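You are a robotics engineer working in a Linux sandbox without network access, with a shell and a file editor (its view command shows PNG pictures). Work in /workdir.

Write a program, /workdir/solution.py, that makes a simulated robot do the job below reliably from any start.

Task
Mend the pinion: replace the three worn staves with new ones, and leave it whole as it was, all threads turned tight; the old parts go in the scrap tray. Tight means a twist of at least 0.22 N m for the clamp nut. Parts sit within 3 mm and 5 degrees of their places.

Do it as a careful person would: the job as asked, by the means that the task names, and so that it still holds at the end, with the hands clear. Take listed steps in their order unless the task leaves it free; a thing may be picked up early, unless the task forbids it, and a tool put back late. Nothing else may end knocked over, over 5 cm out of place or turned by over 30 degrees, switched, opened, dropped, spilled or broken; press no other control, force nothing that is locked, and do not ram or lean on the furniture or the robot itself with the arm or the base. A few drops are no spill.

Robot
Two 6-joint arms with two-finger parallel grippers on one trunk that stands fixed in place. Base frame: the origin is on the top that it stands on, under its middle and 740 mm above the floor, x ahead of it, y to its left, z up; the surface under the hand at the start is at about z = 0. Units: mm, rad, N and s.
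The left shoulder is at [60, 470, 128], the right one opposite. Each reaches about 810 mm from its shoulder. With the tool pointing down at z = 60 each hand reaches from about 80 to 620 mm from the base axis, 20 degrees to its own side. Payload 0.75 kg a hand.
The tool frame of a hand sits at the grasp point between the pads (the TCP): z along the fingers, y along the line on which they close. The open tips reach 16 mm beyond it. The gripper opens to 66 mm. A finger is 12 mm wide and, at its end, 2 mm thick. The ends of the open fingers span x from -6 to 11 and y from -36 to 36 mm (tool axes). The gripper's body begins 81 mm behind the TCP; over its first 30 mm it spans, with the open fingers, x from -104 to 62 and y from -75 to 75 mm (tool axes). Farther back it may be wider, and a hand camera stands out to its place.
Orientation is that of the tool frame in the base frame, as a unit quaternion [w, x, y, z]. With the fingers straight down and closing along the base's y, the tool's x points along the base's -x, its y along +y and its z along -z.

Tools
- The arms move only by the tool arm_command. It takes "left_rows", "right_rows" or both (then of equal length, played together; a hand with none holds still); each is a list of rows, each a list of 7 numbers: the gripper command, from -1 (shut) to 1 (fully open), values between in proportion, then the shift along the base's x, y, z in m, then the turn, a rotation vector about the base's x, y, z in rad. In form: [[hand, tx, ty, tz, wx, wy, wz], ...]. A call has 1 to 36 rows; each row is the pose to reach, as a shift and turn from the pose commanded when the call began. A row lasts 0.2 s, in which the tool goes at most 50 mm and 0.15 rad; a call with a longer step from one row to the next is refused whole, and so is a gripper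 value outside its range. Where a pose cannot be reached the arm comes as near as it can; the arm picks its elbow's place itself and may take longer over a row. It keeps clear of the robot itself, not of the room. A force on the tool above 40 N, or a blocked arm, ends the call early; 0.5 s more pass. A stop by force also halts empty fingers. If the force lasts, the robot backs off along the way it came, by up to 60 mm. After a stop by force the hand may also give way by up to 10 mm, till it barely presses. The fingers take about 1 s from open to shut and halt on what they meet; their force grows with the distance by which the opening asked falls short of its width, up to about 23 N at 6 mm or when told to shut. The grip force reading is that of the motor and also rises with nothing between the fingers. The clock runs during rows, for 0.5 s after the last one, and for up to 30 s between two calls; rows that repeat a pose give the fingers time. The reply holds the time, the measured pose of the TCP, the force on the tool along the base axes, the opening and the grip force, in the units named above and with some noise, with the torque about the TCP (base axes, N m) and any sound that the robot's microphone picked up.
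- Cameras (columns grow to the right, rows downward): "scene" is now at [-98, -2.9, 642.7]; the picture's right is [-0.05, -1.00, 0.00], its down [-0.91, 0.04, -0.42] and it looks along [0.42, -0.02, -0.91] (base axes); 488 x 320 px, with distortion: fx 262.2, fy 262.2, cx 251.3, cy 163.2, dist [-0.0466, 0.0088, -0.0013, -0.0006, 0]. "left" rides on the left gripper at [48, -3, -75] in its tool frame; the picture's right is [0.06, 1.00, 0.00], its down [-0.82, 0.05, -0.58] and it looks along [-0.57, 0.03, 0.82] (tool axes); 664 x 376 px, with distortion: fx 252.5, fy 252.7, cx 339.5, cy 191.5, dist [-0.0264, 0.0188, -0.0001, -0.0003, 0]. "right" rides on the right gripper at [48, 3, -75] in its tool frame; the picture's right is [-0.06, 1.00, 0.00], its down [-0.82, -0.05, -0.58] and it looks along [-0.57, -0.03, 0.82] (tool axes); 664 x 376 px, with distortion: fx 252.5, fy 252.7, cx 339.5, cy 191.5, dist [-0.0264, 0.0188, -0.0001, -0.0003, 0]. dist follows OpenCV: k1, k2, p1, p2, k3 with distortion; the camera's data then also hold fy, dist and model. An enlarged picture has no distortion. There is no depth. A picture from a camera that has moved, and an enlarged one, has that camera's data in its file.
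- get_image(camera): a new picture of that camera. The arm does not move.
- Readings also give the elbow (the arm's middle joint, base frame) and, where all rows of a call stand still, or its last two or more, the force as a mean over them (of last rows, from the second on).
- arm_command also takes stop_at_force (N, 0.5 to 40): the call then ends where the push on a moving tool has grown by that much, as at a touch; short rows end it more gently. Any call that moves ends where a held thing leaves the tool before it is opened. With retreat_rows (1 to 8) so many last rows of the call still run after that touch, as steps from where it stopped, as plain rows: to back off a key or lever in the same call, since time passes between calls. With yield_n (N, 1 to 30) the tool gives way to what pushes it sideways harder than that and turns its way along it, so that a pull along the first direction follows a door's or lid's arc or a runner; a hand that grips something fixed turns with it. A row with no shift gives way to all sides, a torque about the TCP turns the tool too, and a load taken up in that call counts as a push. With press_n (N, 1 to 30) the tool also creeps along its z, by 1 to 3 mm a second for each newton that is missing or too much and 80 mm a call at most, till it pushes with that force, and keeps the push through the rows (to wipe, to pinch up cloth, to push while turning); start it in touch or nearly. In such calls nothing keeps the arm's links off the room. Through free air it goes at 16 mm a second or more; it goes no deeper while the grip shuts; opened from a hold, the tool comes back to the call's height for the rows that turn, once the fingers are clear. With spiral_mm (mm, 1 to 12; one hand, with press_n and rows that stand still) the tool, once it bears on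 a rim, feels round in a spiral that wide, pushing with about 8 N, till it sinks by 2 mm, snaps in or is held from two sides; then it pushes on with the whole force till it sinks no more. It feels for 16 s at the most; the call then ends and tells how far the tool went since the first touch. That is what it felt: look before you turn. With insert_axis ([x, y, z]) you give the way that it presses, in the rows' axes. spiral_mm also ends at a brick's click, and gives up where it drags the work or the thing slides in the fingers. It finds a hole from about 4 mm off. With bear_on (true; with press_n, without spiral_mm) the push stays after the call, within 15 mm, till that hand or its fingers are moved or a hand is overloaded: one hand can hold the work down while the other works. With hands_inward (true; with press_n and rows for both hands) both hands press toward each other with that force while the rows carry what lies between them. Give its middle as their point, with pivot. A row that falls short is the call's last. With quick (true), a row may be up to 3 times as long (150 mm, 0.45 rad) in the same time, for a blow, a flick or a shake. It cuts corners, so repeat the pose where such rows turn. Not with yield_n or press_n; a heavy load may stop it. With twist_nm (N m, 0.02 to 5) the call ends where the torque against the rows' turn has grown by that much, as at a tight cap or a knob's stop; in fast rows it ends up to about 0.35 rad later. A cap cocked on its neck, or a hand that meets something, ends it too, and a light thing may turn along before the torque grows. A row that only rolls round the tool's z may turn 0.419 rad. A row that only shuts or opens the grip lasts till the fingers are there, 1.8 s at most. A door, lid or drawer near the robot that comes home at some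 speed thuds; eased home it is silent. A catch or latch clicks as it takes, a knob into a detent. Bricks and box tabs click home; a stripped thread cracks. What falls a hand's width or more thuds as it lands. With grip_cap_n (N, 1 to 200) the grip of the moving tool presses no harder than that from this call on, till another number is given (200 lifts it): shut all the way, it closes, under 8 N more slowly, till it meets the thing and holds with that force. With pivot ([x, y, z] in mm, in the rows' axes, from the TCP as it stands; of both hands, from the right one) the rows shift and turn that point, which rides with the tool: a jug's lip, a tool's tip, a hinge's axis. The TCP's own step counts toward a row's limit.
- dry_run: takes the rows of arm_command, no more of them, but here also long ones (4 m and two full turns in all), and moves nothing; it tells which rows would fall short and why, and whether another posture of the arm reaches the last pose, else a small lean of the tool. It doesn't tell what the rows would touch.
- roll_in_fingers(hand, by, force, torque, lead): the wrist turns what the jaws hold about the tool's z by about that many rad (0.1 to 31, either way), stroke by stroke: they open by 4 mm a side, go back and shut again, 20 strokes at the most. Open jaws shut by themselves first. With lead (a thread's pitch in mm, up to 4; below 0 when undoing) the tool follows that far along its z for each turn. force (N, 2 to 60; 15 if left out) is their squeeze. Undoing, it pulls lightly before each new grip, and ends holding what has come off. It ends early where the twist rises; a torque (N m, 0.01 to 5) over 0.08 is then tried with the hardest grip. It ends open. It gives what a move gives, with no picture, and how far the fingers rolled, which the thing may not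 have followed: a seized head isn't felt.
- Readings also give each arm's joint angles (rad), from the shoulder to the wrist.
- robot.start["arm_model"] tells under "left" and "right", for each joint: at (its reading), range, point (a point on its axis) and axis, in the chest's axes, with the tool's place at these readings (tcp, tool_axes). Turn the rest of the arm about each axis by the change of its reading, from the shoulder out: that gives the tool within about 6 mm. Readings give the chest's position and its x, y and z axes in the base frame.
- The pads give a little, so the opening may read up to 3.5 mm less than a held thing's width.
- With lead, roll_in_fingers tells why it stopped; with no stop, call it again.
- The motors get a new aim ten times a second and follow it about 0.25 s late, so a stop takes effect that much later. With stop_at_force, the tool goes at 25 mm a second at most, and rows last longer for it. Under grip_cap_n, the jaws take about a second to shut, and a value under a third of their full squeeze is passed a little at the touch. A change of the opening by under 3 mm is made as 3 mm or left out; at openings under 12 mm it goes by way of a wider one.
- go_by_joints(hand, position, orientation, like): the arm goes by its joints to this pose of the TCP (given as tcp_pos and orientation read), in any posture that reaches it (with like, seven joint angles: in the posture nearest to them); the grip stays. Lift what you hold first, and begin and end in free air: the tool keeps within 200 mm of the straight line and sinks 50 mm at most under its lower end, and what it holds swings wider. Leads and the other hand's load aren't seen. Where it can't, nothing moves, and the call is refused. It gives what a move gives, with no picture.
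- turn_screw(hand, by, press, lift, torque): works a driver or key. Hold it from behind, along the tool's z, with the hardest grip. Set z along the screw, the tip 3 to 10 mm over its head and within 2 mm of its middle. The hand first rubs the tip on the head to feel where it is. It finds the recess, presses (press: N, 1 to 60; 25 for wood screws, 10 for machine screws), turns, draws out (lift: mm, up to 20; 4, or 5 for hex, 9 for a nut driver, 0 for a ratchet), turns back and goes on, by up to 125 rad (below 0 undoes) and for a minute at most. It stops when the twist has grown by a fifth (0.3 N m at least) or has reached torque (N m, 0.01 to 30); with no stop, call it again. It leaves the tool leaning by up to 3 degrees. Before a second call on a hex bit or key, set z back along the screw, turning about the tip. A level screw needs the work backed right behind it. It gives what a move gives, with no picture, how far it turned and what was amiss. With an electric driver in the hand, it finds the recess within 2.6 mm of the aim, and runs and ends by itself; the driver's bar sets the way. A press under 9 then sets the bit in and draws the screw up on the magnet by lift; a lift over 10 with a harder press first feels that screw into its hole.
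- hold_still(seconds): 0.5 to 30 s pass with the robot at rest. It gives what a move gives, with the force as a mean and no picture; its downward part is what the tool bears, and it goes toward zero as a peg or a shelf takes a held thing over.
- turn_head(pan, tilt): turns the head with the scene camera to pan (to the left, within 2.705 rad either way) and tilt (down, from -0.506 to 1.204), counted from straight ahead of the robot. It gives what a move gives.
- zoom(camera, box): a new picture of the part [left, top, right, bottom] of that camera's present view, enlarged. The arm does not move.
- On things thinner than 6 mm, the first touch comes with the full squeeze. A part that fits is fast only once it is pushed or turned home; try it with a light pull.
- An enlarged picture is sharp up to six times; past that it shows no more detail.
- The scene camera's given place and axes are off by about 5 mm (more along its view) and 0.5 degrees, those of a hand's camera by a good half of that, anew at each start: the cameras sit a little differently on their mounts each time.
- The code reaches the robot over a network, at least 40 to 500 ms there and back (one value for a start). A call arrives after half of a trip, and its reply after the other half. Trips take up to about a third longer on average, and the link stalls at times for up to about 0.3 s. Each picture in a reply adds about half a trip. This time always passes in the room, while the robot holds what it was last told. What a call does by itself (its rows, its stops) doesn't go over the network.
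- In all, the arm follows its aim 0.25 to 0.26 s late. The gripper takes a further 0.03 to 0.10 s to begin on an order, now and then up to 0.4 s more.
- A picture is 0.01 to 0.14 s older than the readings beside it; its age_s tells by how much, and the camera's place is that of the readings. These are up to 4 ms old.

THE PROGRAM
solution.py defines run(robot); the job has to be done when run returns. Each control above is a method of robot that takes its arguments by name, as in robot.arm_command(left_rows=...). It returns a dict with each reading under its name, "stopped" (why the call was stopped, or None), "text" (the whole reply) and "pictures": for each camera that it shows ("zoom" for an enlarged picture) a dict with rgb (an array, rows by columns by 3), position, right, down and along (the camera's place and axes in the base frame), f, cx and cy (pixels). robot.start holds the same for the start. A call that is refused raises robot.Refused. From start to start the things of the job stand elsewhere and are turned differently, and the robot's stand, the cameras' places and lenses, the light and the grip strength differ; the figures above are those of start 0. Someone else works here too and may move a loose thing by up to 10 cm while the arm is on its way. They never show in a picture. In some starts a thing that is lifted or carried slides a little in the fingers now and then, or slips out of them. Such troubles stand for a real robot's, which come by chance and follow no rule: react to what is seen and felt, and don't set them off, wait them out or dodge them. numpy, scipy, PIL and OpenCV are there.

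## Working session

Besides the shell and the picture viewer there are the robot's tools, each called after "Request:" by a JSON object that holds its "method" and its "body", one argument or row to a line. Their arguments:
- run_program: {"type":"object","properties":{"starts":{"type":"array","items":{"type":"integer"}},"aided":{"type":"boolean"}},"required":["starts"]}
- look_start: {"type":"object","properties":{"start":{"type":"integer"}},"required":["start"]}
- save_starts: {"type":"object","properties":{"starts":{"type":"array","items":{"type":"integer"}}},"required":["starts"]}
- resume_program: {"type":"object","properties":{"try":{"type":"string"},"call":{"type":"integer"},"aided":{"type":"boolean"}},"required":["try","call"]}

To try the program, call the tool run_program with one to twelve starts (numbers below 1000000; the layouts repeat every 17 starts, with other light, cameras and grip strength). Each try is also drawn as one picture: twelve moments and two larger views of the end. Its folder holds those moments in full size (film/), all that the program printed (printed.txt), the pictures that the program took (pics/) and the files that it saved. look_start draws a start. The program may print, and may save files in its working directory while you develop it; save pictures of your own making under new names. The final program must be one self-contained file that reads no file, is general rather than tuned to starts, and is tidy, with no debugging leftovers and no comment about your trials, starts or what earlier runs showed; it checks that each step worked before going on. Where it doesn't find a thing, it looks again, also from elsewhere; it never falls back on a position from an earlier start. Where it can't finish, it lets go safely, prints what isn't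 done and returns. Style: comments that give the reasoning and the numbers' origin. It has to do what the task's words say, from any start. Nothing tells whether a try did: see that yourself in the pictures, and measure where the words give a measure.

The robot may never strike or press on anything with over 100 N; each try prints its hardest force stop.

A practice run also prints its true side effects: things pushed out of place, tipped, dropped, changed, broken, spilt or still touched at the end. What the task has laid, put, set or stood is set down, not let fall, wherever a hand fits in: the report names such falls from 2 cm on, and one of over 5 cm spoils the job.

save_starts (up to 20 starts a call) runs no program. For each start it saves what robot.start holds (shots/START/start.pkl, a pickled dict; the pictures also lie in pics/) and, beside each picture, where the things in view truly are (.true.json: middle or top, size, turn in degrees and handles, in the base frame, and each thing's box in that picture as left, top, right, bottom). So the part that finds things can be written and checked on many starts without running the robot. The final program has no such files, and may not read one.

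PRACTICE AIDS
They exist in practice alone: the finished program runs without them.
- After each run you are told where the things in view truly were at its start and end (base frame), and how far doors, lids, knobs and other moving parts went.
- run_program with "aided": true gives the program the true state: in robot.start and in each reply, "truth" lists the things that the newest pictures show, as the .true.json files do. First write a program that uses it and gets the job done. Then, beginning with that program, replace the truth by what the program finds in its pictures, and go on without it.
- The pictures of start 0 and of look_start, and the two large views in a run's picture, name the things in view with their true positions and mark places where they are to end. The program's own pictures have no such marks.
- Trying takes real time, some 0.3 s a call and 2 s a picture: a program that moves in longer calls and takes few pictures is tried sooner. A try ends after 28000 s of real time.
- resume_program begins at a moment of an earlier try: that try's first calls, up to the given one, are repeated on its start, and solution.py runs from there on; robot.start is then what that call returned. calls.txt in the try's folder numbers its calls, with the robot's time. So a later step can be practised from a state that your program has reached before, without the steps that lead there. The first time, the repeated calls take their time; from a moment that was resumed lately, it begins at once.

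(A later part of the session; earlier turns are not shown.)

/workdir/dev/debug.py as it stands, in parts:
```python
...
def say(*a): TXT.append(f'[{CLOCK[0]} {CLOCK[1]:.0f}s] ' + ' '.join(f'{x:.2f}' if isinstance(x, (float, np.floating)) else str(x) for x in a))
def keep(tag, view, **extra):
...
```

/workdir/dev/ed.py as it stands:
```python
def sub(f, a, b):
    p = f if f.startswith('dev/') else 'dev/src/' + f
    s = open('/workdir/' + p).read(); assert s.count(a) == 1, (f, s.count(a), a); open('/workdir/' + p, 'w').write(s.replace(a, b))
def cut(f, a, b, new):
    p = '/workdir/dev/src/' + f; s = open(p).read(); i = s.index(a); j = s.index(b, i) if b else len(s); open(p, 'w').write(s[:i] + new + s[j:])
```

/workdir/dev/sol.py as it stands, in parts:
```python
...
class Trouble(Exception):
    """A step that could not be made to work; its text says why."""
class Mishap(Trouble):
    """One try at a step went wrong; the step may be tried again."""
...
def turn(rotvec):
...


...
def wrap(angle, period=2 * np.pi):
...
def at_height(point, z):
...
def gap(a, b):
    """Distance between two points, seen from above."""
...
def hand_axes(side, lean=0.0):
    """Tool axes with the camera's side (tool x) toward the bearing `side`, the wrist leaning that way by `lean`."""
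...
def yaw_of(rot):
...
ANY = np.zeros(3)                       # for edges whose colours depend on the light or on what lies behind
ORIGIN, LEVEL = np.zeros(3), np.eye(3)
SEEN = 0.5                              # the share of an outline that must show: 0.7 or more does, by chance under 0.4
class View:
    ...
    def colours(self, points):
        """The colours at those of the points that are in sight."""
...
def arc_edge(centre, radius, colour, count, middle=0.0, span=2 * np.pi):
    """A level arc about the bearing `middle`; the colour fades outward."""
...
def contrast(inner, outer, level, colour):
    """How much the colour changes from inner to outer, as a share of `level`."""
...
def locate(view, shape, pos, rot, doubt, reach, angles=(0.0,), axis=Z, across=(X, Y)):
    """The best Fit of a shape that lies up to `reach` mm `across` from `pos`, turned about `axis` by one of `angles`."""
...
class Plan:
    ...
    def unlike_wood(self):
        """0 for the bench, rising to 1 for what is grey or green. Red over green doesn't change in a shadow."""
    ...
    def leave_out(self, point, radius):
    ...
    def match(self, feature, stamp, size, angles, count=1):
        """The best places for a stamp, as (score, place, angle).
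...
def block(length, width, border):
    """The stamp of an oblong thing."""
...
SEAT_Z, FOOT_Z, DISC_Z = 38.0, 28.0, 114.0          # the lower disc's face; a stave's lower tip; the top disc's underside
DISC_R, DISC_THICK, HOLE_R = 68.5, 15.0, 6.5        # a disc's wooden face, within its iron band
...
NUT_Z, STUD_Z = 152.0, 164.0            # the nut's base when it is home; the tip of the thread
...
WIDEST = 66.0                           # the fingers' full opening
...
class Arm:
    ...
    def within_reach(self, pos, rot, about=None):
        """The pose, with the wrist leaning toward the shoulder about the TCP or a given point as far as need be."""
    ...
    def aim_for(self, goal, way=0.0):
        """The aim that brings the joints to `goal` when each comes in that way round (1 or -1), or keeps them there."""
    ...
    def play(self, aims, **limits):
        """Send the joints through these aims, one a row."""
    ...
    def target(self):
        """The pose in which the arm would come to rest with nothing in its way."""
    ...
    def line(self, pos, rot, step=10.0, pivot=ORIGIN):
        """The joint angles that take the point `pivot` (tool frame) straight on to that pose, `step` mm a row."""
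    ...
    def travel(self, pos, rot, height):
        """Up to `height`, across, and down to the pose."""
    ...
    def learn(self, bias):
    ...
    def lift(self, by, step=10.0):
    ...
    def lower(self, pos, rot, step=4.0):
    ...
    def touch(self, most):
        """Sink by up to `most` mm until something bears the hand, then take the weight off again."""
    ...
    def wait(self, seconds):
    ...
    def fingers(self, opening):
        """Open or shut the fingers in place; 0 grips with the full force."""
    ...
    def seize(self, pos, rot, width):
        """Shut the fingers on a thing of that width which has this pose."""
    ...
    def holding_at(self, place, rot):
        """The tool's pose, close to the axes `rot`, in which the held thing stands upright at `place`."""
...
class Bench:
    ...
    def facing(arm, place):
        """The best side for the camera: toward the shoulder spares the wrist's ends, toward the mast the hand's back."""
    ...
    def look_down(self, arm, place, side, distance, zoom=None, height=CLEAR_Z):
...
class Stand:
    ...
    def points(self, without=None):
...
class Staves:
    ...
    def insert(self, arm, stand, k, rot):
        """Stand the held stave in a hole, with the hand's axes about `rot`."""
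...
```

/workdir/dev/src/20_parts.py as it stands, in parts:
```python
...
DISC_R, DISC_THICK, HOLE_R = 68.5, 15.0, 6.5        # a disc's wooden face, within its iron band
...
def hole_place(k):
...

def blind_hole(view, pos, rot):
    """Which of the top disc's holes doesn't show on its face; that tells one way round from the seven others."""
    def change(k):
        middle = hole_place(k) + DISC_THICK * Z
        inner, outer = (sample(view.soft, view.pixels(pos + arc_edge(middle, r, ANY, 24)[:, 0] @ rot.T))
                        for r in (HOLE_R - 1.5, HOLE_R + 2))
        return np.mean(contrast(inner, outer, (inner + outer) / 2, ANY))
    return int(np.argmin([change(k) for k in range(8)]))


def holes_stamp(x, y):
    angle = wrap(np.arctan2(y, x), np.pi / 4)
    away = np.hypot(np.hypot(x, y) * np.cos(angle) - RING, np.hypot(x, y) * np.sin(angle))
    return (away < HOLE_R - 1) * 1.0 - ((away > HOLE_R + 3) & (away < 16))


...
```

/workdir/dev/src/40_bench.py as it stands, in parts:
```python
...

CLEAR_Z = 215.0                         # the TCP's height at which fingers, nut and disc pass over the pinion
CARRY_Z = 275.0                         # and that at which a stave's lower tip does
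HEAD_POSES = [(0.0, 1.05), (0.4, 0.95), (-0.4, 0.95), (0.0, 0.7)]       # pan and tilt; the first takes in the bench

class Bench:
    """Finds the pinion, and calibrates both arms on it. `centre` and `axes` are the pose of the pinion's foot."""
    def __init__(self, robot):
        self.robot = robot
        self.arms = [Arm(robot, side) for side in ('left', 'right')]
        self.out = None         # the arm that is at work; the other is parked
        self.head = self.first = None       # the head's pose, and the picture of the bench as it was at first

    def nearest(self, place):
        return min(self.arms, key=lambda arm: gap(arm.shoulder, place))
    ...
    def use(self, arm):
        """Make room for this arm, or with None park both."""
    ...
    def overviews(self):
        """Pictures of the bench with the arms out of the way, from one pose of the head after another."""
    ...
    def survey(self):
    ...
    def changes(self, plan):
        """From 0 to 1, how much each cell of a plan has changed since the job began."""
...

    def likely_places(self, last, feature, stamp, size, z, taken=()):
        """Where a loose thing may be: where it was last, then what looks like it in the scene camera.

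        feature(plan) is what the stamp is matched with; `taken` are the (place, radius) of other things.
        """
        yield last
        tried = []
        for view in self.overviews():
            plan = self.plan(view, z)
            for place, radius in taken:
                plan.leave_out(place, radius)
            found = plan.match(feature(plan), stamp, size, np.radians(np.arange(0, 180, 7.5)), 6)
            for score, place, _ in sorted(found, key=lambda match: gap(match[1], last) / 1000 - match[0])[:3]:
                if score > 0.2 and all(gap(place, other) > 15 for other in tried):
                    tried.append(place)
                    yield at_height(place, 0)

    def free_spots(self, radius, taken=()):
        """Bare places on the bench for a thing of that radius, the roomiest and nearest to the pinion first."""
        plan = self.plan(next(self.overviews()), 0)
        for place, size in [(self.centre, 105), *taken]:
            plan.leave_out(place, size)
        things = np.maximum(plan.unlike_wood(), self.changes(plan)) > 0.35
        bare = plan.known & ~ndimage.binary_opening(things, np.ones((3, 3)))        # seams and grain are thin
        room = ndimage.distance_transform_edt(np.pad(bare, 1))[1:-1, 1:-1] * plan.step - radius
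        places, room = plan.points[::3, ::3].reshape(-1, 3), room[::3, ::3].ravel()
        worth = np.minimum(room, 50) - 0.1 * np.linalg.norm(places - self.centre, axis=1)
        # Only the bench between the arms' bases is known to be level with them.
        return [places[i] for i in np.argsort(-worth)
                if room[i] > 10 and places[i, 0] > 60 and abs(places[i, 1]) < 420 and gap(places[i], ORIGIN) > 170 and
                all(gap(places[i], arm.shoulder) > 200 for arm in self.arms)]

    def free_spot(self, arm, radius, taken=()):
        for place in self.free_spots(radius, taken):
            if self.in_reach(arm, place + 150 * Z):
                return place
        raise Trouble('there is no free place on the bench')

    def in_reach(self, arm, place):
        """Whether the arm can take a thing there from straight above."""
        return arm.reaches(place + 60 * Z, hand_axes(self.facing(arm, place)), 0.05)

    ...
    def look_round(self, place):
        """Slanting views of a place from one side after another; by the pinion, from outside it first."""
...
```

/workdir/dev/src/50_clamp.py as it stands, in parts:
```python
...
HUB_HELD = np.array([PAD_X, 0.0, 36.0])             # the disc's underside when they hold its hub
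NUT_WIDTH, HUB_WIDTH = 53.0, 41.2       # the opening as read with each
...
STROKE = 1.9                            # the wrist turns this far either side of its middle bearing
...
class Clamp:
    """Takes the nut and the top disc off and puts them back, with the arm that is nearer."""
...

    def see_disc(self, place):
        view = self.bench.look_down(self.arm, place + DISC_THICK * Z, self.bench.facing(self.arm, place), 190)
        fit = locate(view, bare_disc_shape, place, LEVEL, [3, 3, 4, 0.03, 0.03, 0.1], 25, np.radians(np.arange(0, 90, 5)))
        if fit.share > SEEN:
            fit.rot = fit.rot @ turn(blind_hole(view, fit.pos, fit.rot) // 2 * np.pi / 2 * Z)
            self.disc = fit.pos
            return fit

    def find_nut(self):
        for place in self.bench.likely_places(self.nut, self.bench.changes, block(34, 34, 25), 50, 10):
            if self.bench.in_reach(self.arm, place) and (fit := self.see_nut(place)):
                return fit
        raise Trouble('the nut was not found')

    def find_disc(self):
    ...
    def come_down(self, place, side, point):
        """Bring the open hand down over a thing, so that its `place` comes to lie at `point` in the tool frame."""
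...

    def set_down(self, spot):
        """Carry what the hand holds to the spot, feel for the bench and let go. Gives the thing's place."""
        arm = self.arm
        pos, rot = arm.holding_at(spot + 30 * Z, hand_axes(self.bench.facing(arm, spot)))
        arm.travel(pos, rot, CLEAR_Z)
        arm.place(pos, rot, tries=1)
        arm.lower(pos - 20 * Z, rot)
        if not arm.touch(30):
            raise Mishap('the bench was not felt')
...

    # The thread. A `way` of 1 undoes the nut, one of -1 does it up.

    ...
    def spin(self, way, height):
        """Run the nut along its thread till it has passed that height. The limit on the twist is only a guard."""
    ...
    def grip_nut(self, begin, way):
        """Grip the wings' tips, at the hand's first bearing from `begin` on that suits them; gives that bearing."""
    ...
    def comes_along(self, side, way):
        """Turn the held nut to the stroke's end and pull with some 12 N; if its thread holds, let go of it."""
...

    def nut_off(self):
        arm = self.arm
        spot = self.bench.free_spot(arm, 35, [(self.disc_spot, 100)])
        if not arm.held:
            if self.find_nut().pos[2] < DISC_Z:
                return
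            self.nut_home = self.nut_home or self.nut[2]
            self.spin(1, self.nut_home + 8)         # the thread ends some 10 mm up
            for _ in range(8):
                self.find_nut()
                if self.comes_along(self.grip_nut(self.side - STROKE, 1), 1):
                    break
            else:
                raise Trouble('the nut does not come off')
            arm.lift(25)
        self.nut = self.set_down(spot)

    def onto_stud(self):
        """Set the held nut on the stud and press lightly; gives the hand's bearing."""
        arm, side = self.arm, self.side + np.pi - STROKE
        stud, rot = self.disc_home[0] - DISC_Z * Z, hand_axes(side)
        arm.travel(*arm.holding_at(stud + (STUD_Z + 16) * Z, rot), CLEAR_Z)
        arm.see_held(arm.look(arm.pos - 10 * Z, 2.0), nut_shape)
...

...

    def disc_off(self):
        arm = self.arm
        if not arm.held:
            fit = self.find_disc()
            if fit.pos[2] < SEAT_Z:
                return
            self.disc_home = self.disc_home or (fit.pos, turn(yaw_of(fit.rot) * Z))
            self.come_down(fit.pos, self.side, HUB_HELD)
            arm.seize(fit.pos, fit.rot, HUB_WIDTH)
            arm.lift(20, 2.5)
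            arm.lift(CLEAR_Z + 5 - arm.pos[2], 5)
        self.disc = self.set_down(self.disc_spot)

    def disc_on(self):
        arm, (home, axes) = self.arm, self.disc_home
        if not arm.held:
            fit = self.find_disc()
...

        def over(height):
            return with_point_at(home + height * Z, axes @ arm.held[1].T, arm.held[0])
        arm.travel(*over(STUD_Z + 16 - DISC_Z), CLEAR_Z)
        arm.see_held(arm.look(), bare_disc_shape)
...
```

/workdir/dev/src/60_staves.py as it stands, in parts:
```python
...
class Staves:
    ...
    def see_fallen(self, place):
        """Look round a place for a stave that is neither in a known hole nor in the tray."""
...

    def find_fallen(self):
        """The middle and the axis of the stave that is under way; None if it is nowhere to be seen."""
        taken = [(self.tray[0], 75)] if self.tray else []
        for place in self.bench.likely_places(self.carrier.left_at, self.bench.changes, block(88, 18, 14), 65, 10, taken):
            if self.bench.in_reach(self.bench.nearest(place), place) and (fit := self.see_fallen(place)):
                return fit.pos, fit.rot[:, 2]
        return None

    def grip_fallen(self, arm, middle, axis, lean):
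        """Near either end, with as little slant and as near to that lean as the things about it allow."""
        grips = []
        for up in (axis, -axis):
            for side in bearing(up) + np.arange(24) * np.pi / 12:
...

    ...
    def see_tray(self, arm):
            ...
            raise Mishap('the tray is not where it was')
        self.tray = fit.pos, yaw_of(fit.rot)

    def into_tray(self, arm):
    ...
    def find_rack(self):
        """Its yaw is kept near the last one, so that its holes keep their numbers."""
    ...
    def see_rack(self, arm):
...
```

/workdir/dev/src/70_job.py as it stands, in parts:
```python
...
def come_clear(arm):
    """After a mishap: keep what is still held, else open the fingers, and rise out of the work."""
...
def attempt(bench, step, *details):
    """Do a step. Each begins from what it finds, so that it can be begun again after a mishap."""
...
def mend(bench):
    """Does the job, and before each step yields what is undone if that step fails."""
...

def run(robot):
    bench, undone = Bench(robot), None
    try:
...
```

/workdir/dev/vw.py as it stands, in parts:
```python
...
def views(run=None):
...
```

View /workdir/pics/m.png

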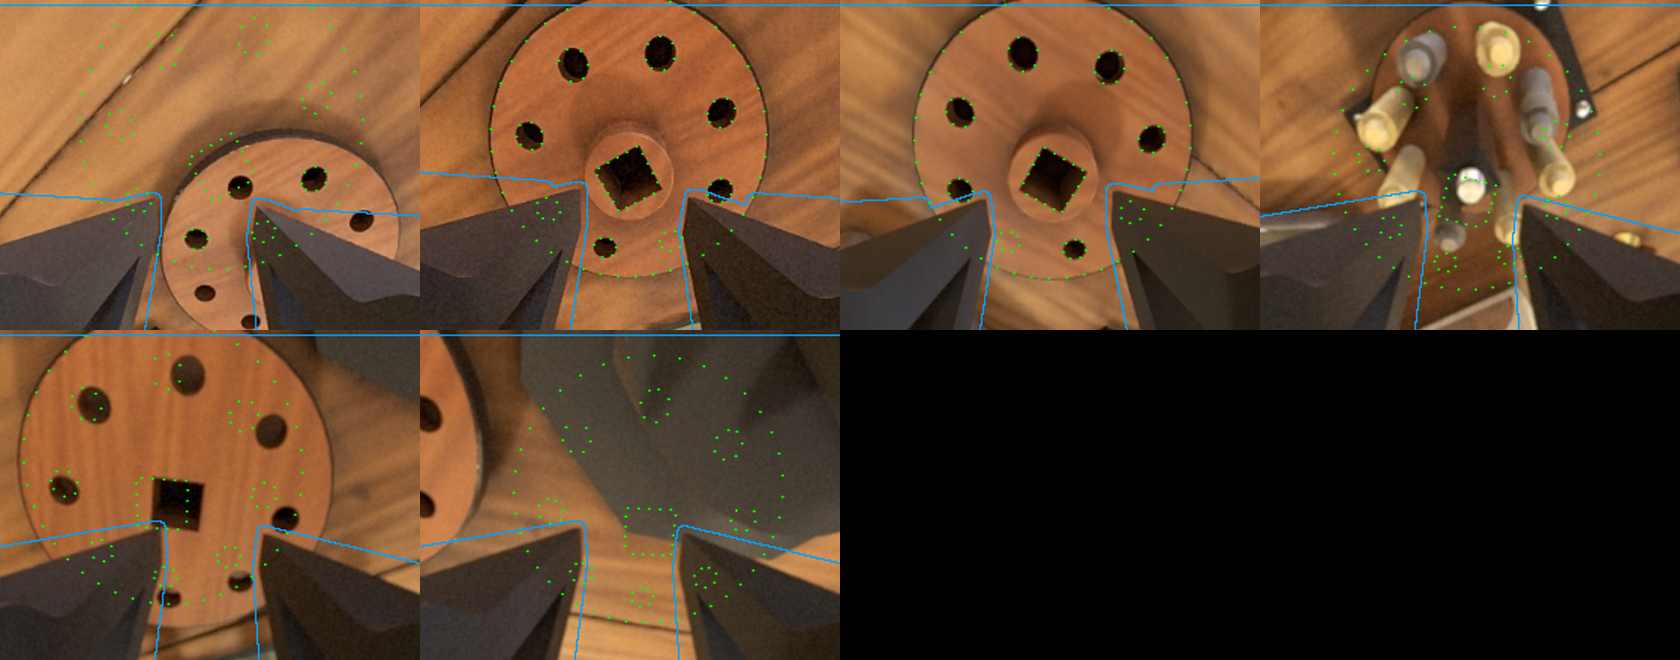

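```bash
cd /workdir && python3 - <<'EOF'
import sys; sys.path.insert(0,'dev')
from ed import *
cut('20_parts.py', "def blind_hole(", "def holes_stamp", '''def blind_holes(view, pos, rot):
    """One of the four holes that face the square's sides doesn't show on the disc's face, which tells its way round.

    Gives the numbers of those that may be that one: more than one if the fingers are in the way.
    """
    change = {}
    for k in (0, 2, 4, 6):
        inner, outer = (view.colours(pos + arc_edge(hole_place(k) + DISC_THICK * Z, r, ANY, 24)[:, 0] @ rot.T)
                        for r in (HOLE_R - 1.5, HOLE_R + 2))
        if len(inner) == len(outer) == 24:
            change[k] = np.mean(contrast(inner, outer, (inner + outer) / 2, ANY))
    return [k for k in change if change[k] < 0.4 * max(change.values())] or [k for k in (0, 2, 4, 6) if k not in change]


''')
cut('50_clamp.py', "    def see_disc(", "    def find_nut(", '''    def see_disc(self, place):
        for side in self.bench.facing(self.arm, place) + np.array([0, 0.8, -0.8]):
            view = self.bench.look_down(self.arm, place + DISC_THICK * Z, side, 190)
            fit = locate(view, bare_disc_shape, place, LEVEL, [3, 3, 4, 0.03, 0.03, 0.1], 25,
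                         np.radians(np.arange(0, 90, 5)))
            if fit.share < SEEN:
                return None
            if len(blind := blind_holes(view, fit.pos, fit.rot)) == 1:
                fit.rot, self.disc = fit.rot @ turn(blind[0] * np.pi / 4 * Z), fit.pos
                return fit
        raise Trouble("the top disc's way round could not be told")

''')
EOF
python3 dev/build.py dev/y1.py
cat > dev/t15.py <<'EOF'
import sys; sys.path.insert(0,'/workdir/dev')
from vw import *
from collections import Counter
C = Counter()
for run in sorted(glob.glob('/workdir/runs/02[679]*') + glob.glob('/workdir/runs/03*')):
    for v in views(run):
        if v.tag != 'see_disc': continue
        pos, rot = v.d['fit']
        b = blind_holes(v, pos, rot)
        C[(pos[2] > 50, len(b), round(np.degrees(wrap(yaw_of(rot) + b[0] * np.pi / 4)) / 10) if len(b) == 1 and pos[2] > 50 else None)] += 1
print(C)
EOF
python3 dev/t15.py
```

```text
Counter({(np.True_, 1, 0): 43, (np.False_, 2, None): 13, (np.False_, 1, None): 5, (np.True_, 1, 9): 2, (np.True_, 1, 4): 1})
```

```bash
cd /workdir && python3 - <<'EOF'
import sys; sys.path.insert(0,'dev')
from ed import *
sub('40_bench.py', """        self.head = self.first = None       # the head's pose, and the picture of the bench as it was at first
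""", """        self.head = self.first = None       # the head's pose, and the picture of the bench as it was at first
        self.things = {}        # by name, where each loose thing was last seen or put, and its radius
""")
cut('40_bench.py', "    def likely_places(", "    def free_spot(", '''    def likely_places(self, name, last, feature, stamp, size, z):
        """Where a loose thing may be: where it was last, then where the stamp matches feature(plan) best."""
        yield last
        tried = []
        for view in self.overviews():
            plan = self.plan(view, z)
            for other in self.things.keys() - {name}:
                plan.leave_out(*self.things[other])
            found = plan.match(feature(plan), stamp, size, np.radians(np.arange(0, 180, 7.5)), 6)
            for score, place, _ in sorted(found, key=lambda match: gap(match[1], last) / 1000 - match[0])[:3]:
                if score > 0.2 and all(gap(place, other) > 15 for other in tried):
                    tried.append(place)
                    yield at_height(place, 0)

    def free_spots(self, radius):
        """Bare places on the bench for a thing of that radius, the roomiest and nearest to the pinion first."""
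        plan = self.plan(next(self.overviews()), 0)
        for place, size in [(self.centre, 105), *self.things.values()]:
            plan.leave_out(place, size)
        things = np.maximum(plan.unlike_wood(), self.changes(plan)) > 0.35
        bare = plan.known & ~ndimage.binary_opening(things, np.ones((3, 3)))        # seams and grain are thin
        room = ndimage.distance_transform_edt(np.pad(bare, 1))[1:-1, 1:-1] * plan.step - radius
        places, room = plan.points[::3, ::3].reshape(-1, 3), room[::3, ::3].ravel()
        worth = np.minimum(room, 50) - 0.1 * np.linalg.norm(places - self.centre, axis=1)
        # Only the bench between the arms' bases is known to be level with them.
        return [places[i] for i in np.argsort(-worth)
                if room[i] > 10 and places[i, 0] > 60 and abs(places[i, 1]) < 420 and gap(places[i], ORIGIN) > 170 and
                all(gap(places[i], arm.shoulder) > 200 for arm in self.arms)]

''')
EOF
grep -n "free_spot\|likely_places\|self.nut\b\|self.disc\b\|disc_spot" dev/src/*.py | cut -c1-170
```

```text
dev/src/40_bench.py:115:    def likely_places(self, name, last, feature, stamp, size, z):
dev/src/40_bench.py:129:    def free_spots(self, radius):
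dev/src/40_bench.py:144:    def free_spot(self, arm, radius, taken=()):
dev/src/40_bench.py:145:        for place in self.free_spots(radius, taken):
dev/src/50_clamp.py:30:        self.nut = bench.centre + NUT_Z * Z         # where each was last seen or put
dev/src/50_clamp.py:31:        self.disc = bench.centre + DISC_Z * Z
dev/src/50_clamp.py:33:        self.disc_spot = bench.free_spot(self.arm, DISC_R)
dev/src/50_clamp.py:39:            self.nut, self.wings = fit.pos, yaw_of(fit.rot)
dev/src/50_clamp.py:50:                fit.rot, self.disc = fit.rot @ turn(blind[0] * np.pi / 4 * Z), fit.pos
dev/src/50_clamp.py:55:        for place in self.bench.likely_places(self.nut, self.bench.changes, block(34, 34, 25), 50, 10):
dev/src/50_clamp.py:61:        for place in self.bench.likely_places(self.disc, Plan.dark_spots, holes_stamp, 68, DISC_THICK):
dev/src/50_clamp.py:94:        pos, rot = with_point_at(self.nut, hand_axes(side), FORK_OVER)
dev/src/50_clamp.py:96:            self.come_down(self.nut, side, FORK_OVER)
dev/src/50_clamp.py:107:        self.wings, self.nut = self.wings + turned, self.nut + turned / (2 * np.pi) * PITCH * Z
dev/src/50_clamp.py:112:        while way * (height - self.nut[2]) > 0:
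dev/src/50_clamp.py:120:        self.come_down(self.nut, side, NUT_HELD)
dev/src/50_clamp.py:121:        self.arm.seize(self.nut, turn(self.wings * Z), NUT_WIDTH)
dev/src/50_clamp.py:127:        arm.twist(self.side + way * STROKE - side, self.nut)
dev/src/50_clamp.py:138:        spot = self.bench.free_spot(arm, 35, [(self.disc_spot, 100)])
dev/src/50_clamp.py:142:            self.nut_home = self.nut_home or self.nut[2]
dev/src/50_clamp.py:151:        self.nut = self.set_down(spot)
dev/src/50_clamp.py:160:        self.nut = stud + NUT_LOOSE_Z * Z
dev/src/50_clamp.py:161:        arm.glide(*arm.holding_at(self.nut - 3 * Z, rot), 2)
dev/src/50_clamp.py:169:            self.grip_nut(self.bench.facing(arm, self.nut) - np.pi / 2, 1)
dev/src/50_clamp.py:170:        if arm.held or self.nut[2] > self.nut_home + 8:
dev/src/50_clamp.py:208:        self.disc = self.set_down(self.disc_spot)
dev/src/60_staves.py:274:        for place in self.bench.likely_places(self.carrier.left_at, self.bench.changes, block(88, 18, 14), 65, 10, taken):
dev/src/60_staves.py:312:        for spot in self.bench.free_spots(55):
```

```bash
cd /workdir && grep -h "SPOT" runs/027*/say.txt runs/030*/say.txt | paste - - | cut -c1-120; grep -n "" runs/027_start15/say.txt | sed -n '60,140p' | cut -c1-190 | grep -v "roll\|fingers"
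```

```text
[28 70s] SPOT [104. 240.   0.]	[29 70s] SPOT [374.  96.   0.]
[28 61s] SPOT [437. 213.   0.]	[29 61s] SPOT [122. 132.   0.]
[28 72s] SPOT [140. 249.   0.]	[29 72s] SPOT [455. 159.   0.]
[28 72s] SPOT [428. 231.   0.]	[29 72s] SPOT [ 86. 150.   0.]
[28 80s] SPOT [356. 195.   0.]	[29 80s] SPOT [203. 312.   0.]
[127 388s] SPOT [203. 312.   0.]	[142 429s] SPOT [203. 312.   0.]
[157 469s] SPOT [203. 312.   0.]	[28 64s] SPOT [  77. -165.    0.]
[29 64s] SPOT [ 365. -372.    0.]	[28 63s] SPOT [ 77. 186.   0.]
[29 63s] SPOT [239. 276.   0.]	[28 72s] SPOT [ 122. -192.    0.]
[29 72s] SPOT [ 239. -372.    0.]	[28 76s] SPOT [329. 231.   0.]
[29 76s] SPOT [518. 222.   0.]	[28 68s] SPOT [365. 195.   0.]
[29 68s] SPOT [ 68. 177.   0.]	[28 72s] SPOT [293. 258.   0.]
[29 72s] SPOT [446. 141.   0.]	[28 63s] SPOT [ 104. -156.    0.]
[29 63s] SPOT [ 410. -156.    0.]	[28 68s] SPOT [127. 258.   0.]
[29 68s] SPOT [370. 114.   0.]	[28 63s] SPOT [  64. -174.    0.]
[29 63s] SPOT [ 361. -147.    0.]	[28 71s] SPOT [ 82. 222.   0.]
[29 71s] SPOT [244. 312.   0.]	[28 70s] SPOT [442. 222.   0.]
[29 70s] SPOT [ 82. 150.   0.]	[28 62s] SPOT [  64. -174.    0.]
[29 62s] SPOT [ 343. -399.    0.]	[30 74s] SPOT [307. 195.   0.]
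[31 74s] SPOT [262. 375.   0.]	[28 71s] SPOT [343. 240.   0.]
[29 71s] SPOT [532. 240.   0.]	[28 62s] SPOT [ 100. -156.    0.]
[29 62s] SPOT [ 397. -156.    0.]	
69:[68 203s]   l.place (4) stand_fork pos [199.8  34.3 179.2] lag [-0.   0.2 -0.6] w 65.90 tz 0.05 
74:[73 219s]   l.place (1) stand_fork pos [199.8  33.4 183.7] lag [0. 0. 0.] w 65.90 tz 0.03 
79:[79 238s]   l.place (2) stand_fork pos [200.1  35.  183.1] lag [0.1 0.4 0.2] w 65.90 tz 0.05 
87:[87 267s]   l.travel (1) look_down pos [206.9  31.8 222.6] lag [ 0.1  1.4 -0.2] w 65.90 tz 0.03 
88:[88 267s] FIT see_nut<find_nut [200.45  34.36 159.71] moved [ 0.03 -0.04  0.47] [-0.18 -0.47 19.05] share 0.71 n 226
89:[89 272s]   l.travel (1) come_down pos [201.5  33.9 212.4] lag [0.8 0.2 1.7] w 65.90 tz 0.13 
90:[90 274s]   l.place (1) come_down pos [201.5  33.8 208.3] lag [0. 0. 0.] w 65.90 tz 0.00 
91:[91 277s]   l.lower (1) come_down pos [201.3  34.5 182. ] lag [0.6 0.8 1.3] w 65.90 tz 0.08 
93:[94 289s]   l.twist 2.58 (2) comes_along pos [200.2  33.5 182.5] lag [-0.4 -1.5  1.8] w 53.30 tz -0.12 
94:[95 291s]   l.lift 7.27 (1) comes_along pos [200.3  33.4 182.5] lag [-0.3 -1.7 -5.5] w 53.30 tz -0.10 
95:[96 293s]   l.lift -5.50 (1) comes_along pos [200.2  33.5 182.5] lag [-0.4 -1.5  0. ] w 53.30 tz -0.11 
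97:[98 302s]   l.travel (1) look_down pos [206.7  30.2 223. ] lag [-0.2 -0.2 -0.1] w 65.90 tz 0.03 
98:[99 302s] FIT see_nut<find_nut [200.19  34.32 160.34] moved [-0.27 -0.03  0.63] [ -0.44   0.53 166.09] share 0.64 n 213
99:[100 308s]   l.travel (1) come_down pos [200.1  34.3 212. ] lag [0.1 0.7 0.6] w 65.90 tz -0.01 
100:[104 317s]   l.place (4) come_down pos [199.5  33.8 210.3] lag [-0.2  0.   0.4] w 65.90 tz 0.00 
101:[105 320s]   l.lower (1) come_down pos [199.8  33.6 181.6] lag [-0.2 -0.   0.2] w 65.90 tz 0.02 
103:[108 333s]   l.twist 3.15 (2) comes_along pos [200.2  33.4 182.5] lag [-0.1 -1.6  1.2] w 53.30 tz -0.01 
104:[109 335s]   l.lift 6.68 (1) comes_along pos [200.4  33.5 182.4] lag [ 0.  -1.5 -5.6] w 53.30 tz -0.02 
105:[110 338s]   l.lift -5.65 (1) comes_along pos [200.4  33.7 182.3] lag [ 0.1 -1.3 -0.1] w 53.30 tz 0.05 
107:[112 346s]   l.travel (1) look_down pos [206.4  31.2 223.1] lag [-0.1  0.9 -0.7] w 65.90 tz -0.02 
108:[113 346s] FIT see_nut<find_nut [200.31  34.3  161.27] moved [ 0.13 -0.02  0.93] [ -0.72   0.67 167.12] share 0.68 n 227
109:[114 352s]   l.travel (1) come_down pos [200.   32.9 213.4] lag [-0.2 -0.7  1.1] w 65.90 tz -0.02 
110:[115 354s]   l.place (1) come_down pos [200.   33.1 211.5] lag [0. 0. 0.] w 65.90 tz -0.04 
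111:[116 358s]   l.lower (1) come_down pos [200.1  33.1 185.3] lag [-0.1 -0.5  3. ] w 65.90 tz -0.01 
113:[119 370s]   l.twist 3.14 (2) comes_along pos [200.1  34.4 186. ] lag [-0.3 -0.6  3.7] w 53.30 tz 0.00 
114:[120 373s]   l.lift 9.19 (1) comes_along pos [200.1  35.  193.3] lag [-0.4  0.   1.8] w 53.30 tz 0.03 
115:[121 375s] STOPPED arm_command stopped in row 6 (left hand): the held thing left the tool; the commanded pose is now the measured one
116:[121 375s] TEXT arm_command ['stopped in row 6 (left hand): the held thing left the tool; the commanded pose is now the measured one']
117:[121 375s] !! Mishap the left arm was stopped: stopped in row 6 (left hand): the held thing left the tool; the commanded pose is now the measured one play<follow
119:[123 381s]   l.glide (1) come_clear pos [200.3  36.2 243.6] lag [-0.   1.8 11.1] w 25.90 tz -0.02 
120:[126 388s]   l.travel (3) use pos [289.3 399.2 321.9] lag [-0.7 -0.8  1.9] w 25.90 tz 0.10 
121:[127 388s] SPOT [203. 312.   0.]
122:[128 395s]   l.travel (1) look_down pos [206.5  30.9 223.6] lag [-0.2  0.6 -1.1] w 25.90 tz 0.05 
123:[129 395s] FIT see_nut<find_nut [200.36  34.22 161.23] moved [ 0.05 -0.08 -0.03] [ -0.56   0.57 166.12] share 0.67 n 223
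124:[130 398s]   l.travel (1) look_down pos [206.6  30.8 223.9] lag [-0.2  0.6 -0.8] w 25.90 tz -0.01 
125:[131 398s] FIT see_nut<find_nut [200.3   34.28 161.31] moved [-0.06  0.06  0.07] [ -0.65   0.79 166.47] share 0.67 n 223
126:[132 405s]   l.travel (1) come_down pos [200.3  34.5 213. ] lag [0.2 0.9 0.7] w 65.90 tz -0.01 
127:[133 407s]   l.place (1) come_down pos [199.5  33.9 210.2] lag [0. 0. 0.] w 65.90 tz 0.05 
128:[134 410s]   l.lower (1) come_down pos [201.5  33.2 184.6] lag [ 1.3 -0.4  2.3] w 65.90 tz -0.02 
130:[136 415s] STOPPED arm_command stopped in row 7 (left hand): the held thing left the tool; the commanded pose is now the measured one
131:[136 415s] TEXT arm_command ['stopped in row 7 (left hand): the held thing left the tool; the commanded pose is now the measured one']
132:[136 415s] !! Mishap the left arm was stopped: stopped in row 7 (left hand): the held thing left the tool; the commanded pose is now the measured one play<follow
134:[138 421s]   l.glide (1) come_clear pos [201.3  32.8 217.6] lag [ 0.4 -0.  10.1] w 25.90 tz 0.00 
135:[141 429s]   l.travel (3) use pos [288.4 399.2 320.6] lag [-1.6 -0.8  0.6] w 25.90 tz 0.04 
136:[142 429s] SPOT [203. 312.   0.]
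137:[143 435s]   l.travel (1) look_down pos [204.9  30.  224.8] lag [-1.8 -0.3 -0. ] w 25.90 tz 0.03 
138:[144 435s] FIT see_nut<find_nut [200.24  34.24 161.82] moved [-0.06 -0.04  0.51] [ -0.85  -0.41 132.93] share 0.63 n 213
139:[145 438s]   l.travel (1) look_down pos [205.8  29.2 225.2] lag [-0.8 -1.1 -0.1] w 25.90 tz 0.04 
140:[146 438s] FIT see_nut<find_nut [200.48  34.11 161.37] moved [ 0.24 -0.14 -0.45] [ -1.06  -0.5  133.11] share 0.69 n 232
```

```bash
cd /workdir && grep -n "" runs/027_start15/say.txt | sed -n '141,185p' | cut -c1-170 | grep -v "TEXT\|Mishap"; grep -l "left the tool" runs/*/say.txt; grep -h -B3 "STOPPED.*left the tool" runs/02[1-8]*/say.txt | grep -v TEXT | cut -c1-170 | head -40
```

```text
141:[147 445s]   l.travel (1) come_down pos [200.3  33.3 213.5] lag [ 0.3 -0.3  1.1] w 65.90 tz 0.13 
142:[148 448s]   l.place (1) come_down pos [200.4  34.1 210.7] lag [0. 0. 0.] w 65.90 tz -0.06 
143:[149 451s]   l.lower (1) come_down pos [198.9  33.  183.4] lag [-1.1 -0.6  1. ] w 65.90 tz 0.02 
144:[150 454s]   l.fingers 0 (1) seize pos [199.2  32.8 183.4] lag [-0.8 -0.9  1.1] w 53.30 tz 0.03 
145:[151 456s] STOPPED arm_command stopped in row 6 (left hand): the held thing left the tool; the commanded pose is now the measured one
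148:[152 458s]   l.fingers 26.00 (1) come_clear pos [208.1  27.4 189.4] lag [ 6.8 -2.9 12.3] w 25.60 tz 0.05 
149:[153 461s]   l.glide (1) come_clear pos [203.5  30.  211.1] lag [ 2.1 -0.4  4. ] w 25.90 tz 0.04 
150:[156 469s]   l.travel (3) use pos [287.7 399.9 320.4] lag [-2.3 -0.1  0.4] w 25.90 tz 0.08 
151:[157 469s] SPOT [203. 312.   0.]
152:[158 476s]   l.travel (1) look_down pos [205.   31.8 224.9] lag [-1.8  1.7  0. ] w 25.90 tz 0.02 
153:[159 476s] FIT see_nut<find_nut [200.28  34.13 161.09] moved [-0.2   0.03 -0.29] [-0.68 -0.07 95.52] share 0.71 n 196
154:[160 479s]   l.travel (1) look_down pos [205.3  31.1 224.9] lag [-1.4  1.   0.3] w 25.90 tz 0.01 
155:[161 479s] FIT see_nut<find_nut [200.23  34.13 160.91] moved [-0.05 -0.01 -0.18] [-0.69 -0.07 95.53] share 0.70 n 196
156:[162 484s]   l.travel (1) come_down pos [200.4  33.8 213.4] lag [-0.5 -0.4  1.5] w 65.90 tz 0.02 
157:[163 486s]   l.place (1) come_down pos [201.2  33.5 209.4] lag [0. 0. 0.] w 65.90 tz -0.03 
158:[164 489s]   l.lower (1) come_down pos [200.5  34.  183.9] lag [-0.4 -0.1  2. ] w 65.90 tz 0.03 
159:[165 492s]   l.fingers 0 (1) seize pos [200.6  33.8 183.9] lag [-0.3 -0.4  2. ] w 53.30 tz -0.02 
160:[166 496s]   l.twist 1.24 (1) comes_along pos [200.2  34.5 184.3] lag [-0.2 -0.3  2.4] w 53.30 tz 0.03 
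161:[167 498s]   l.lift 7.89 (1) comes_along pos [200.3  36.6 191.8] lag [-0.1  1.8  2. ] w 53.30 tz -0.05 
162:[168 501s]   l.lift 25 (1) nut_off pos [200.1  36.4 215.2] lag [-0.3  1.6  0.4] w 53.30 tz 0.04 
163:[169 507s]   l.travel (1) set_down pos [203.8 313.2  54.3] lag [0.5 1.2 1.3] w 53.30 tz -0.05 
164:[170 510s]   l.place (1) set_down pos [203.1 312.3  53.8] lag [0. 0. 0.] w 53.30 tz 0.00 
165:[171 513s]   l.lower (1) set_down pos [202.7 312.8  32.8] lag [-0.6  0.8 -0.2] w 53.30 tz 0.00 
166:[178 527s]   l.touch 30 (7) set_down pos [204.1 311.3  22. ] lag [ 0.8 -0.7  1. ] w 53.30 tz -0.01 True
167:[179 529s]   l.fingers 66.00 (1) set_down pos [204.1 311.3  22. ] lag [ 0.8 -1.   1.5] w 65.90 tz -0.02 
168:[180 531s]   l.lift 40 (1) set_down pos [203.6 312.7  61.5] lag [0.3 0.5 0.9] w 65.90 tz -0.01 
169:[180 531s] == disc_off real 401
170:[180 531s] CHECKPOINT disc_off
171:[181 537s]   l.travel (1) look_down pos [189.2  40.6 241.2] lag [-0.8  0.4  0.7] w 65.90 tz 0.01 
172:[182 537s] FIT see_disc<find_disc [200.26  33.58 113.71] moved [ 0.31 -0.4  -0.29] [-0.23 -0.23 -0.62] share 0.92 n 299
173:[183 542s]   l.travel (1) come_down pos [203.8  32.6 181. ] lag [0.6 0.8 1.3] w 65.90 tz -0.04 
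174:[184 544s]   l.place (1) come_down pos [203.8  31.6 177.6] lag [0. 0. 0.] w 65.90 tz -0.04 
175:[185 547s]   l.lower (1) come_down pos [202.9  32.3 150.1] lag [-0.3  0.5  0.4] w 65.90 tz -0.02 
176:[186 550s]   l.fingers 0 (1) seize pos [202.6  32.2 150.2] lag [-0.6  0.5  0.5] w 40.70 tz -0.04 
177:[187 553s]   l.lift 20 (1) disc_off pos [202.4  32.6 167.4] lag [-0.8  0.9 -2.3] w 40.70 tz 0.03 
178:[188 557s]   l.lift 52.58 (1) disc_off pos [202.5  31.7 220. ] lag [-0.7 -0.1 -2.2] w 40.70 tz 0.07 
179:[189 562s]   l.travel (1) set_down pos [358.5 195.3  65.8] lag [-0.4  0.7 -0.7] w 40.70 tz -0.01 
180:[190 565s]   l.place (1) set_down pos [358.  195.4  66.5] lag [0. 0. 0.] w 40.70 tz 0.10 
181:[191 568s]   l.lower (1) set_down pos [359.5 194.   45.2] lag [ 0.6 -0.5 -1.3] w 40.70 tz 0.01 
182:[195 576s]   l.touch 30 (4) set_down pos [360.3 193.3  42.4] lag [ 1.4 -1.3  1.1] w 40.70 tz 0.01 True
183:[196 578s]   l.fingers 66.00 (1) set_down pos [360.3 193.2  42.4] lag [ 1.  -0.4  1. ] w 65.90 tz -0.06 
184:[197 581s]   l.lift 40 (1) set_down pos [360.5 193.4  82. ] lag [ 1.1 -0.1  0.6] w 65.90 tz 0.01 
185:[197 581s] == _g real 451
runs/013_start0/say.txt
runs/022_start1/say.txt
runs/027_start12/say.txt
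runs/027_start15/say.txt
runs/030_start0/say.txt
[124 315s]   r.place (4) stroke pos [244.6  -7.6 182.8] lag [ 0.4  0.7 -0.1] w 65.50 tz 0.04 
[125 318s]   r.fingers 0 (1) seize pos [241.9  -8.3 182.7] lag [-2.3  0.  -0.1] w 51.40 tz 0.11 
[125 318s] SEIZED [-1.12  0.   23.28] [ 0.33 -0.02  0.  ]
[126 320s] STOPPED arm_command stopped in row 4 (right hand): the held thing left the tool; the commanded pose is now the measured one
--
[314 767s]   l.place (1) come_down pos [443.2 211.9  63.9] lag [0. 0. 0.] w 66.00 tz -0.02 
[315 770s]   l.lower (1) come_down pos [443.  209.7  36.8] lag [-0.4 -1.6  0.5] w 66.00 tz 0.02 
[316 772s]   l.fingers 0 (1) seize pos [443.2 210.5  36.5] lag [-0.2 -0.8  0.1] w 41.10 tz 0.04 
[317 774s] STOPPED arm_command stopped in row 5 (left hand): the held thing left the tool; the commanded pose is now the measured one
--
[117 361s]   l.fingers 0 (1) seize pos [200.3  33.8 185.3] lag [0.1 0.2 3. ] w 53.30 tz 0.02 
[119 370s]   l.twist 3.14 (2) comes_along pos [200.1  34.4 186. ] lag [-0.3 -0.6  3.7] w 53.30 tz 0.00 
[120 373s]   l.lift 9.19 (1) comes_along pos [200.1  35.  193.3] lag [-0.4  0.   1.8] w 53.30 tz 0.03 
[121 375s] STOPPED arm_command stopped in row 6 (left hand): the held thing left the tool; the commanded pose is now the measured one
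--
[133 407s]   l.place (1) come_down pos [199.5  33.9 210.2] lag [0. 0. 0.] w 65.90 tz 0.05 
[134 410s]   l.lower (1) come_down pos [201.5  33.2 184.6] lag [ 1.3 -0.4  2.3] w 65.90 tz -0.02 
[135 413s]   l.fingers 0 (1) seize pos [200.2  32.8 184.4] lag [ 0.  -0.8  2.1] w 53.30 tz 0.05 
[136 415s] STOPPED arm_command stopped in row 7 (left hand): the held thing left the tool; the commanded pose is now the measured one
--
[148 448s]   l.place (1) come_down pos [200.4  34.1 210.7] lag [0. 0. 0.] w 65.90 tz -0.06 
[149 451s]   l.lower (1) come_down pos [198.9  33.  183.4] lag [-1.1 -0.6  1. ] w 65.90 tz 0.02 
[150 454s]   l.fingers 0 (1) seize pos [199.2  32.8 183.4] lag [-0.8 -0.9  1.1] w 53.30 tz 0.03 
[151 456s] STOPPED arm_command stopped in row 6 (left hand): the held thing left the tool; the commanded pose is now the measured one
```

```bash
cd /workdir && python3 - <<'EOF'
import sys; sys.path.insert(0,'dev')
from ed import *
sub('40_bench.py', '''    def free_spots(self, radius):
        """Bare places''', '''    def free_spots(self, radius, taken=()):
        """Bare places''')
sub('40_bench.py', "[(self.centre, 105), *self.things.values()]", "[(self.centre, 105), *self.things.values(), *taken]")
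sub('40_bench.py', '''    def in_reach(self, arm, place):''', '''    def set_down(self, arm, spot):
        """Carry what the hand holds to the spot, feel for the bench and let go."""
        pos, rot = arm.holding_at(spot + 30 * Z, hand_axes(self.facing(arm, spot)))
        self.use(arm).travel(pos, rot, max(LOADED_Z, pos[2] + 165))
        arm.place(pos, rot, tries=1)
        arm.lower(pos - 15 * Z, rot)
        if not arm.touch(35):
            raise Mishap('the bench was not felt')
        arm.fingers(WIDEST)
        arm.lift(40)

    def in_reach(self, arm, place):''')
sub('40_bench.py', '''CLEAR_Z = 215.0                         # the TCP's height at which fingers, nut and disc pass over the pinion
CARRY_Z = 275.0                         # and that at which a stave's lower tip does
''', '''CLEAR_Z = 215.0                         # the TCP's height at which the fingers pass over the pinion,
LOADED_Z, CARRY_Z = 228.0, 275.0        # and those at which nut or disc and a stave do, even if they have slid
''')
cut('50_clamp.py', "    def set_down(self, spot):", "    # The thread.", "")
sub('50_clamp.py', '''        self.disc_spot = bench.free_spot(self.arm, DISC_R)
''', '')
sub('50_clamp.py', '''            self.nut, self.wings = fit.pos, yaw_of(fit.rot)
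''', '''            self.nut, self.wings, self.bench.things['nut'] = fit.pos, yaw_of(fit.rot), (fit.pos, 35)
''')
sub('50_clamp.py', '''                fit.rot, self.disc = fit.rot @ turn(blind[0] * np.pi / 4 * Z), fit.pos
''', '''                fit.rot = fit.rot @ turn(blind[0] * np.pi / 4 * Z)
                self.disc, self.bench.things['disc'] = fit.pos, (fit.pos, DISC_R + 8)
''')
sub('50_clamp.py', "likely_places(self.nut, ", "likely_places('nut', self.nut, ")
sub('50_clamp.py', "likely_places(self.disc, ", "likely_places('disc', self.disc, ")
cut('50_clamp.py', "    def nut_off(self):", "    def onto_stud(", '''    def nut_off(self):
        arm, bench = self.arm, self.bench
        if not arm.held:
            if self.find_nut().pos[2] < DISC_Z:
                return
            self.nut_home = self.nut_home or self.nut[2]
            self.spin(1, self.nut_home + 8)         # the thread ends some 10 mm up
        spot = bench.free_spot(arm, 35, [(bench.free_spot(arm, DISC_R), 100)])      # the best is kept for the disc
        if not arm.held:
            for _ in range(8):
                self.find_nut()
                if self.comes_along(self.grip_nut(self.side - STROKE, 1), 1):
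                    break
            else:
                raise Trouble('the nut does not come off')
            arm.lift(25)
        bench.set_down(arm, spot)
        self.nut, bench.things['nut'] = spot, (spot, 35)

''')
cut('50_clamp.py', "    def disc_off(self):", "    def disc_on(", '''    def disc_off(self):
        arm, bench = self.arm, self.bench
        spot = bench.free_spot(arm, DISC_R)
        if not arm.held:
            fit = self.find_disc()
            if fit.pos[2] < SEAT_Z:
                return
            self.disc_home = self.disc_home or (fit.pos, turn(yaw_of(fit.rot) * Z))
            self.come_down(fit.pos, self.side, HUB_HELD)
            arm.seize(fit.pos, fit.rot, HUB_WIDTH)
            arm.lift(20, 2.5)
            arm.lift(LOADED_Z - arm.pos[2], 5)
        bench.set_down(arm, spot)
        self.disc, bench.things['disc'] = spot, (spot, DISC_R + 8)

''')
sub('50_clamp.py', "arm.travel(*over(STUD_Z + 16 - DISC_Z), CLEAR_Z)", "arm.travel(*over(STUD_Z + 22 - DISC_Z), LOADED_Z)")
sub('50_clamp.py', "arm.travel(*arm.holding_at(stud + (STUD_Z + 16) * Z, rot), CLEAR_Z)", "arm.travel(*arm.holding_at(stud + (STUD_Z + 22) * Z, rot), LOADED_Z)")
sub('40_bench.py', "self.use(arm).travel(pos, rot, max(LOADED_Z, pos[2] + 165))", "self.use(arm).travel(pos, rot, max(LOADED_Z, pos[2] + STUD_Z))")
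cut('60_staves.py', "    def find_fallen(self):", "    def grip_fallen(", '''    def find_fallen(self):
        """The middle and the axis of the stave that is under way; None if it is nowhere to be seen."""
        bench = self.bench
        if self.rack.pos is None:       # or the staves in it might be taken for the fallen one
            self.find_rack()
            self.see_rack(bench.nearest(self.rack.pos))
        for place in bench.likely_places('stave', self.carrier.left_at, bench.changes, block(88, 18, 14), 65, 10):
            if bench.in_reach(bench.nearest(place), place) and (fit := self.see_fallen(place)):
                return fit.pos, fit.rot[:, 2]
        return None

''')
sub('60_staves.py', '''        self.tray = fit.pos, yaw_of(fit.rot)
''', '''        self.tray, self.bench.things['tray'] = (fit.pos, yaw_of(fit.rot)), (fit.pos, 75)
''')
cut('70_job.py', "def run(robot):", None, '''def give_up(bench):
    """Set down whatever is still held, and take the hands clear."""
    for arm in bench.arms:
        try:
            if arm is bench.out:
                come_clear(arm)
            if arm.held:
                bench.set_down(arm, bench.free_spot(arm, DISC_R))
            bench.use(None)
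        except (Trouble, bench.robot.Refused) as trouble:
            print(f'The {arm.side} hand could not be cleared ({trouble}).')


def run(robot):
    bench, undone = Bench(robot), None
    try:
        for undone in mend(bench):
            pass
        bench.use(None)
        print('The pinion is mended.')
    except (Trouble, robot.Refused) as trouble:
        print(f'Not finished: {undone}, nor what comes after it ({trouble}).')
        give_up(bench)
''')
EOF
cat > dev/y8.py <<'EOF'

def record(robot, b, name):
    b.out.wait(2.0); come_clear(b.out)
    v = next(b.overviews())
    t = [x for x in robot.truth if name in x['name']]
    say('DROPPED', name, [(x['name'], x['centre'], x['tilt'], x['yaw']) for x in t], [(x['centre'], x['tilt']) for x in robot.truth if 'stave' in x['name'] and x['tilt'] > 1])
    VIEWS[-1].update(truth=robot.truth, name=name, left_at=b.arms[0].left_at if b.arms[0].left_at is not None else b.arms[1].left_at, things=dict(b.things), pinion=b.centre)
    if not t: return None
    off = b.centre - np.array([round((b.centre[0] - 145) / 50) * 50 + 145, round((b.centre[1] - 40) / 50) * 50 + 40, 0])
    c = np.array(t[0]['centre']) + off
    if b.in_reach(b.nearest(c), c):
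        for i, v in enumerate(b.look_round(c)):
            keep('lost', v, truth=robot.truth, name=name, place=c)
            if i == 1: break
        arm = b.nearest(c)
        keep('lost', b.look_down(arm, c, b.facing(arm, c), *((130, 2.0) if name == 'nut' else (190, None))), truth=robot.truth, name=name, place=c)
    return t[0]
def main(robot):
    rng = np.random.default_rng(int(abs(robot.start['left_tcp_pos'][0] * robot.start['right_tcp_pos'][1]) * 100))
    b = Bench(robot); b.survey(); c = Clamp(b); arm = c.arm
    class Dropped(Exception): pass
    def drop(self, arm, spot):
        arm.lift(LOADED_Z - arm.pos[2])
        p, r = arm.target(); share = rng.uniform(.1, 1)
        goal = at_height(p + (spot - p) * share, p[2])
        goals = arm.line(*arm.within_reach(goal, r), 25)
        aims = [arm.aim_for(g) for g in goals]
        if len(aims) > 2: arm.play(aims[:-2])
        say('DROP at', goal, 'from centre', gap(goal, b.centre))
        arm.left_at = goal - 25 * Z; arm.held = None; arm.opening = WIDEST; arm.learn(-arm.bias)
        arm.play(aims[-2:] + aims[-1:] * 2); arm.goal = goals[-1]
        raise Dropped
    Bench.set_down = drop
    try: attempt(b, c.nut_off)
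    except Dropped: pass
    t = record(robot, b, 'nut')
    if t and t['centre'][2] > 100: return
    try: attempt(b, c.disc_off)
    except Dropped: pass
    t = record(robot, b, 'disc')
    b.use(None)
EOF
python3 dev/build.py dev/y8.py; python3 -c "
import json;d=json.load(open('shots/0/pics/000_scene.true.json'));print([t['name'] for t in (d if isinstance(d,list) else d['things'])])" 2>&1 | tail -1; ls shots/0 shots/0/pics
```

```text
['pale stave', 'pale stave', 'pale stave', 'pale stave', 'pale stave', 'pale stave', 'top disc', 'clamp nut', 'worn stave', 'scrap', 'stave rack', 'lantern leaflet', 'scrap tray']
shots/0:
pics
start.pkl

shots/0/pics:
000_left.json
000_left.png
000_left.true.json
000_right.json
000_right.png
000_right.true.json
000_scene.json
000_scene.png
000_scene.true.json
```

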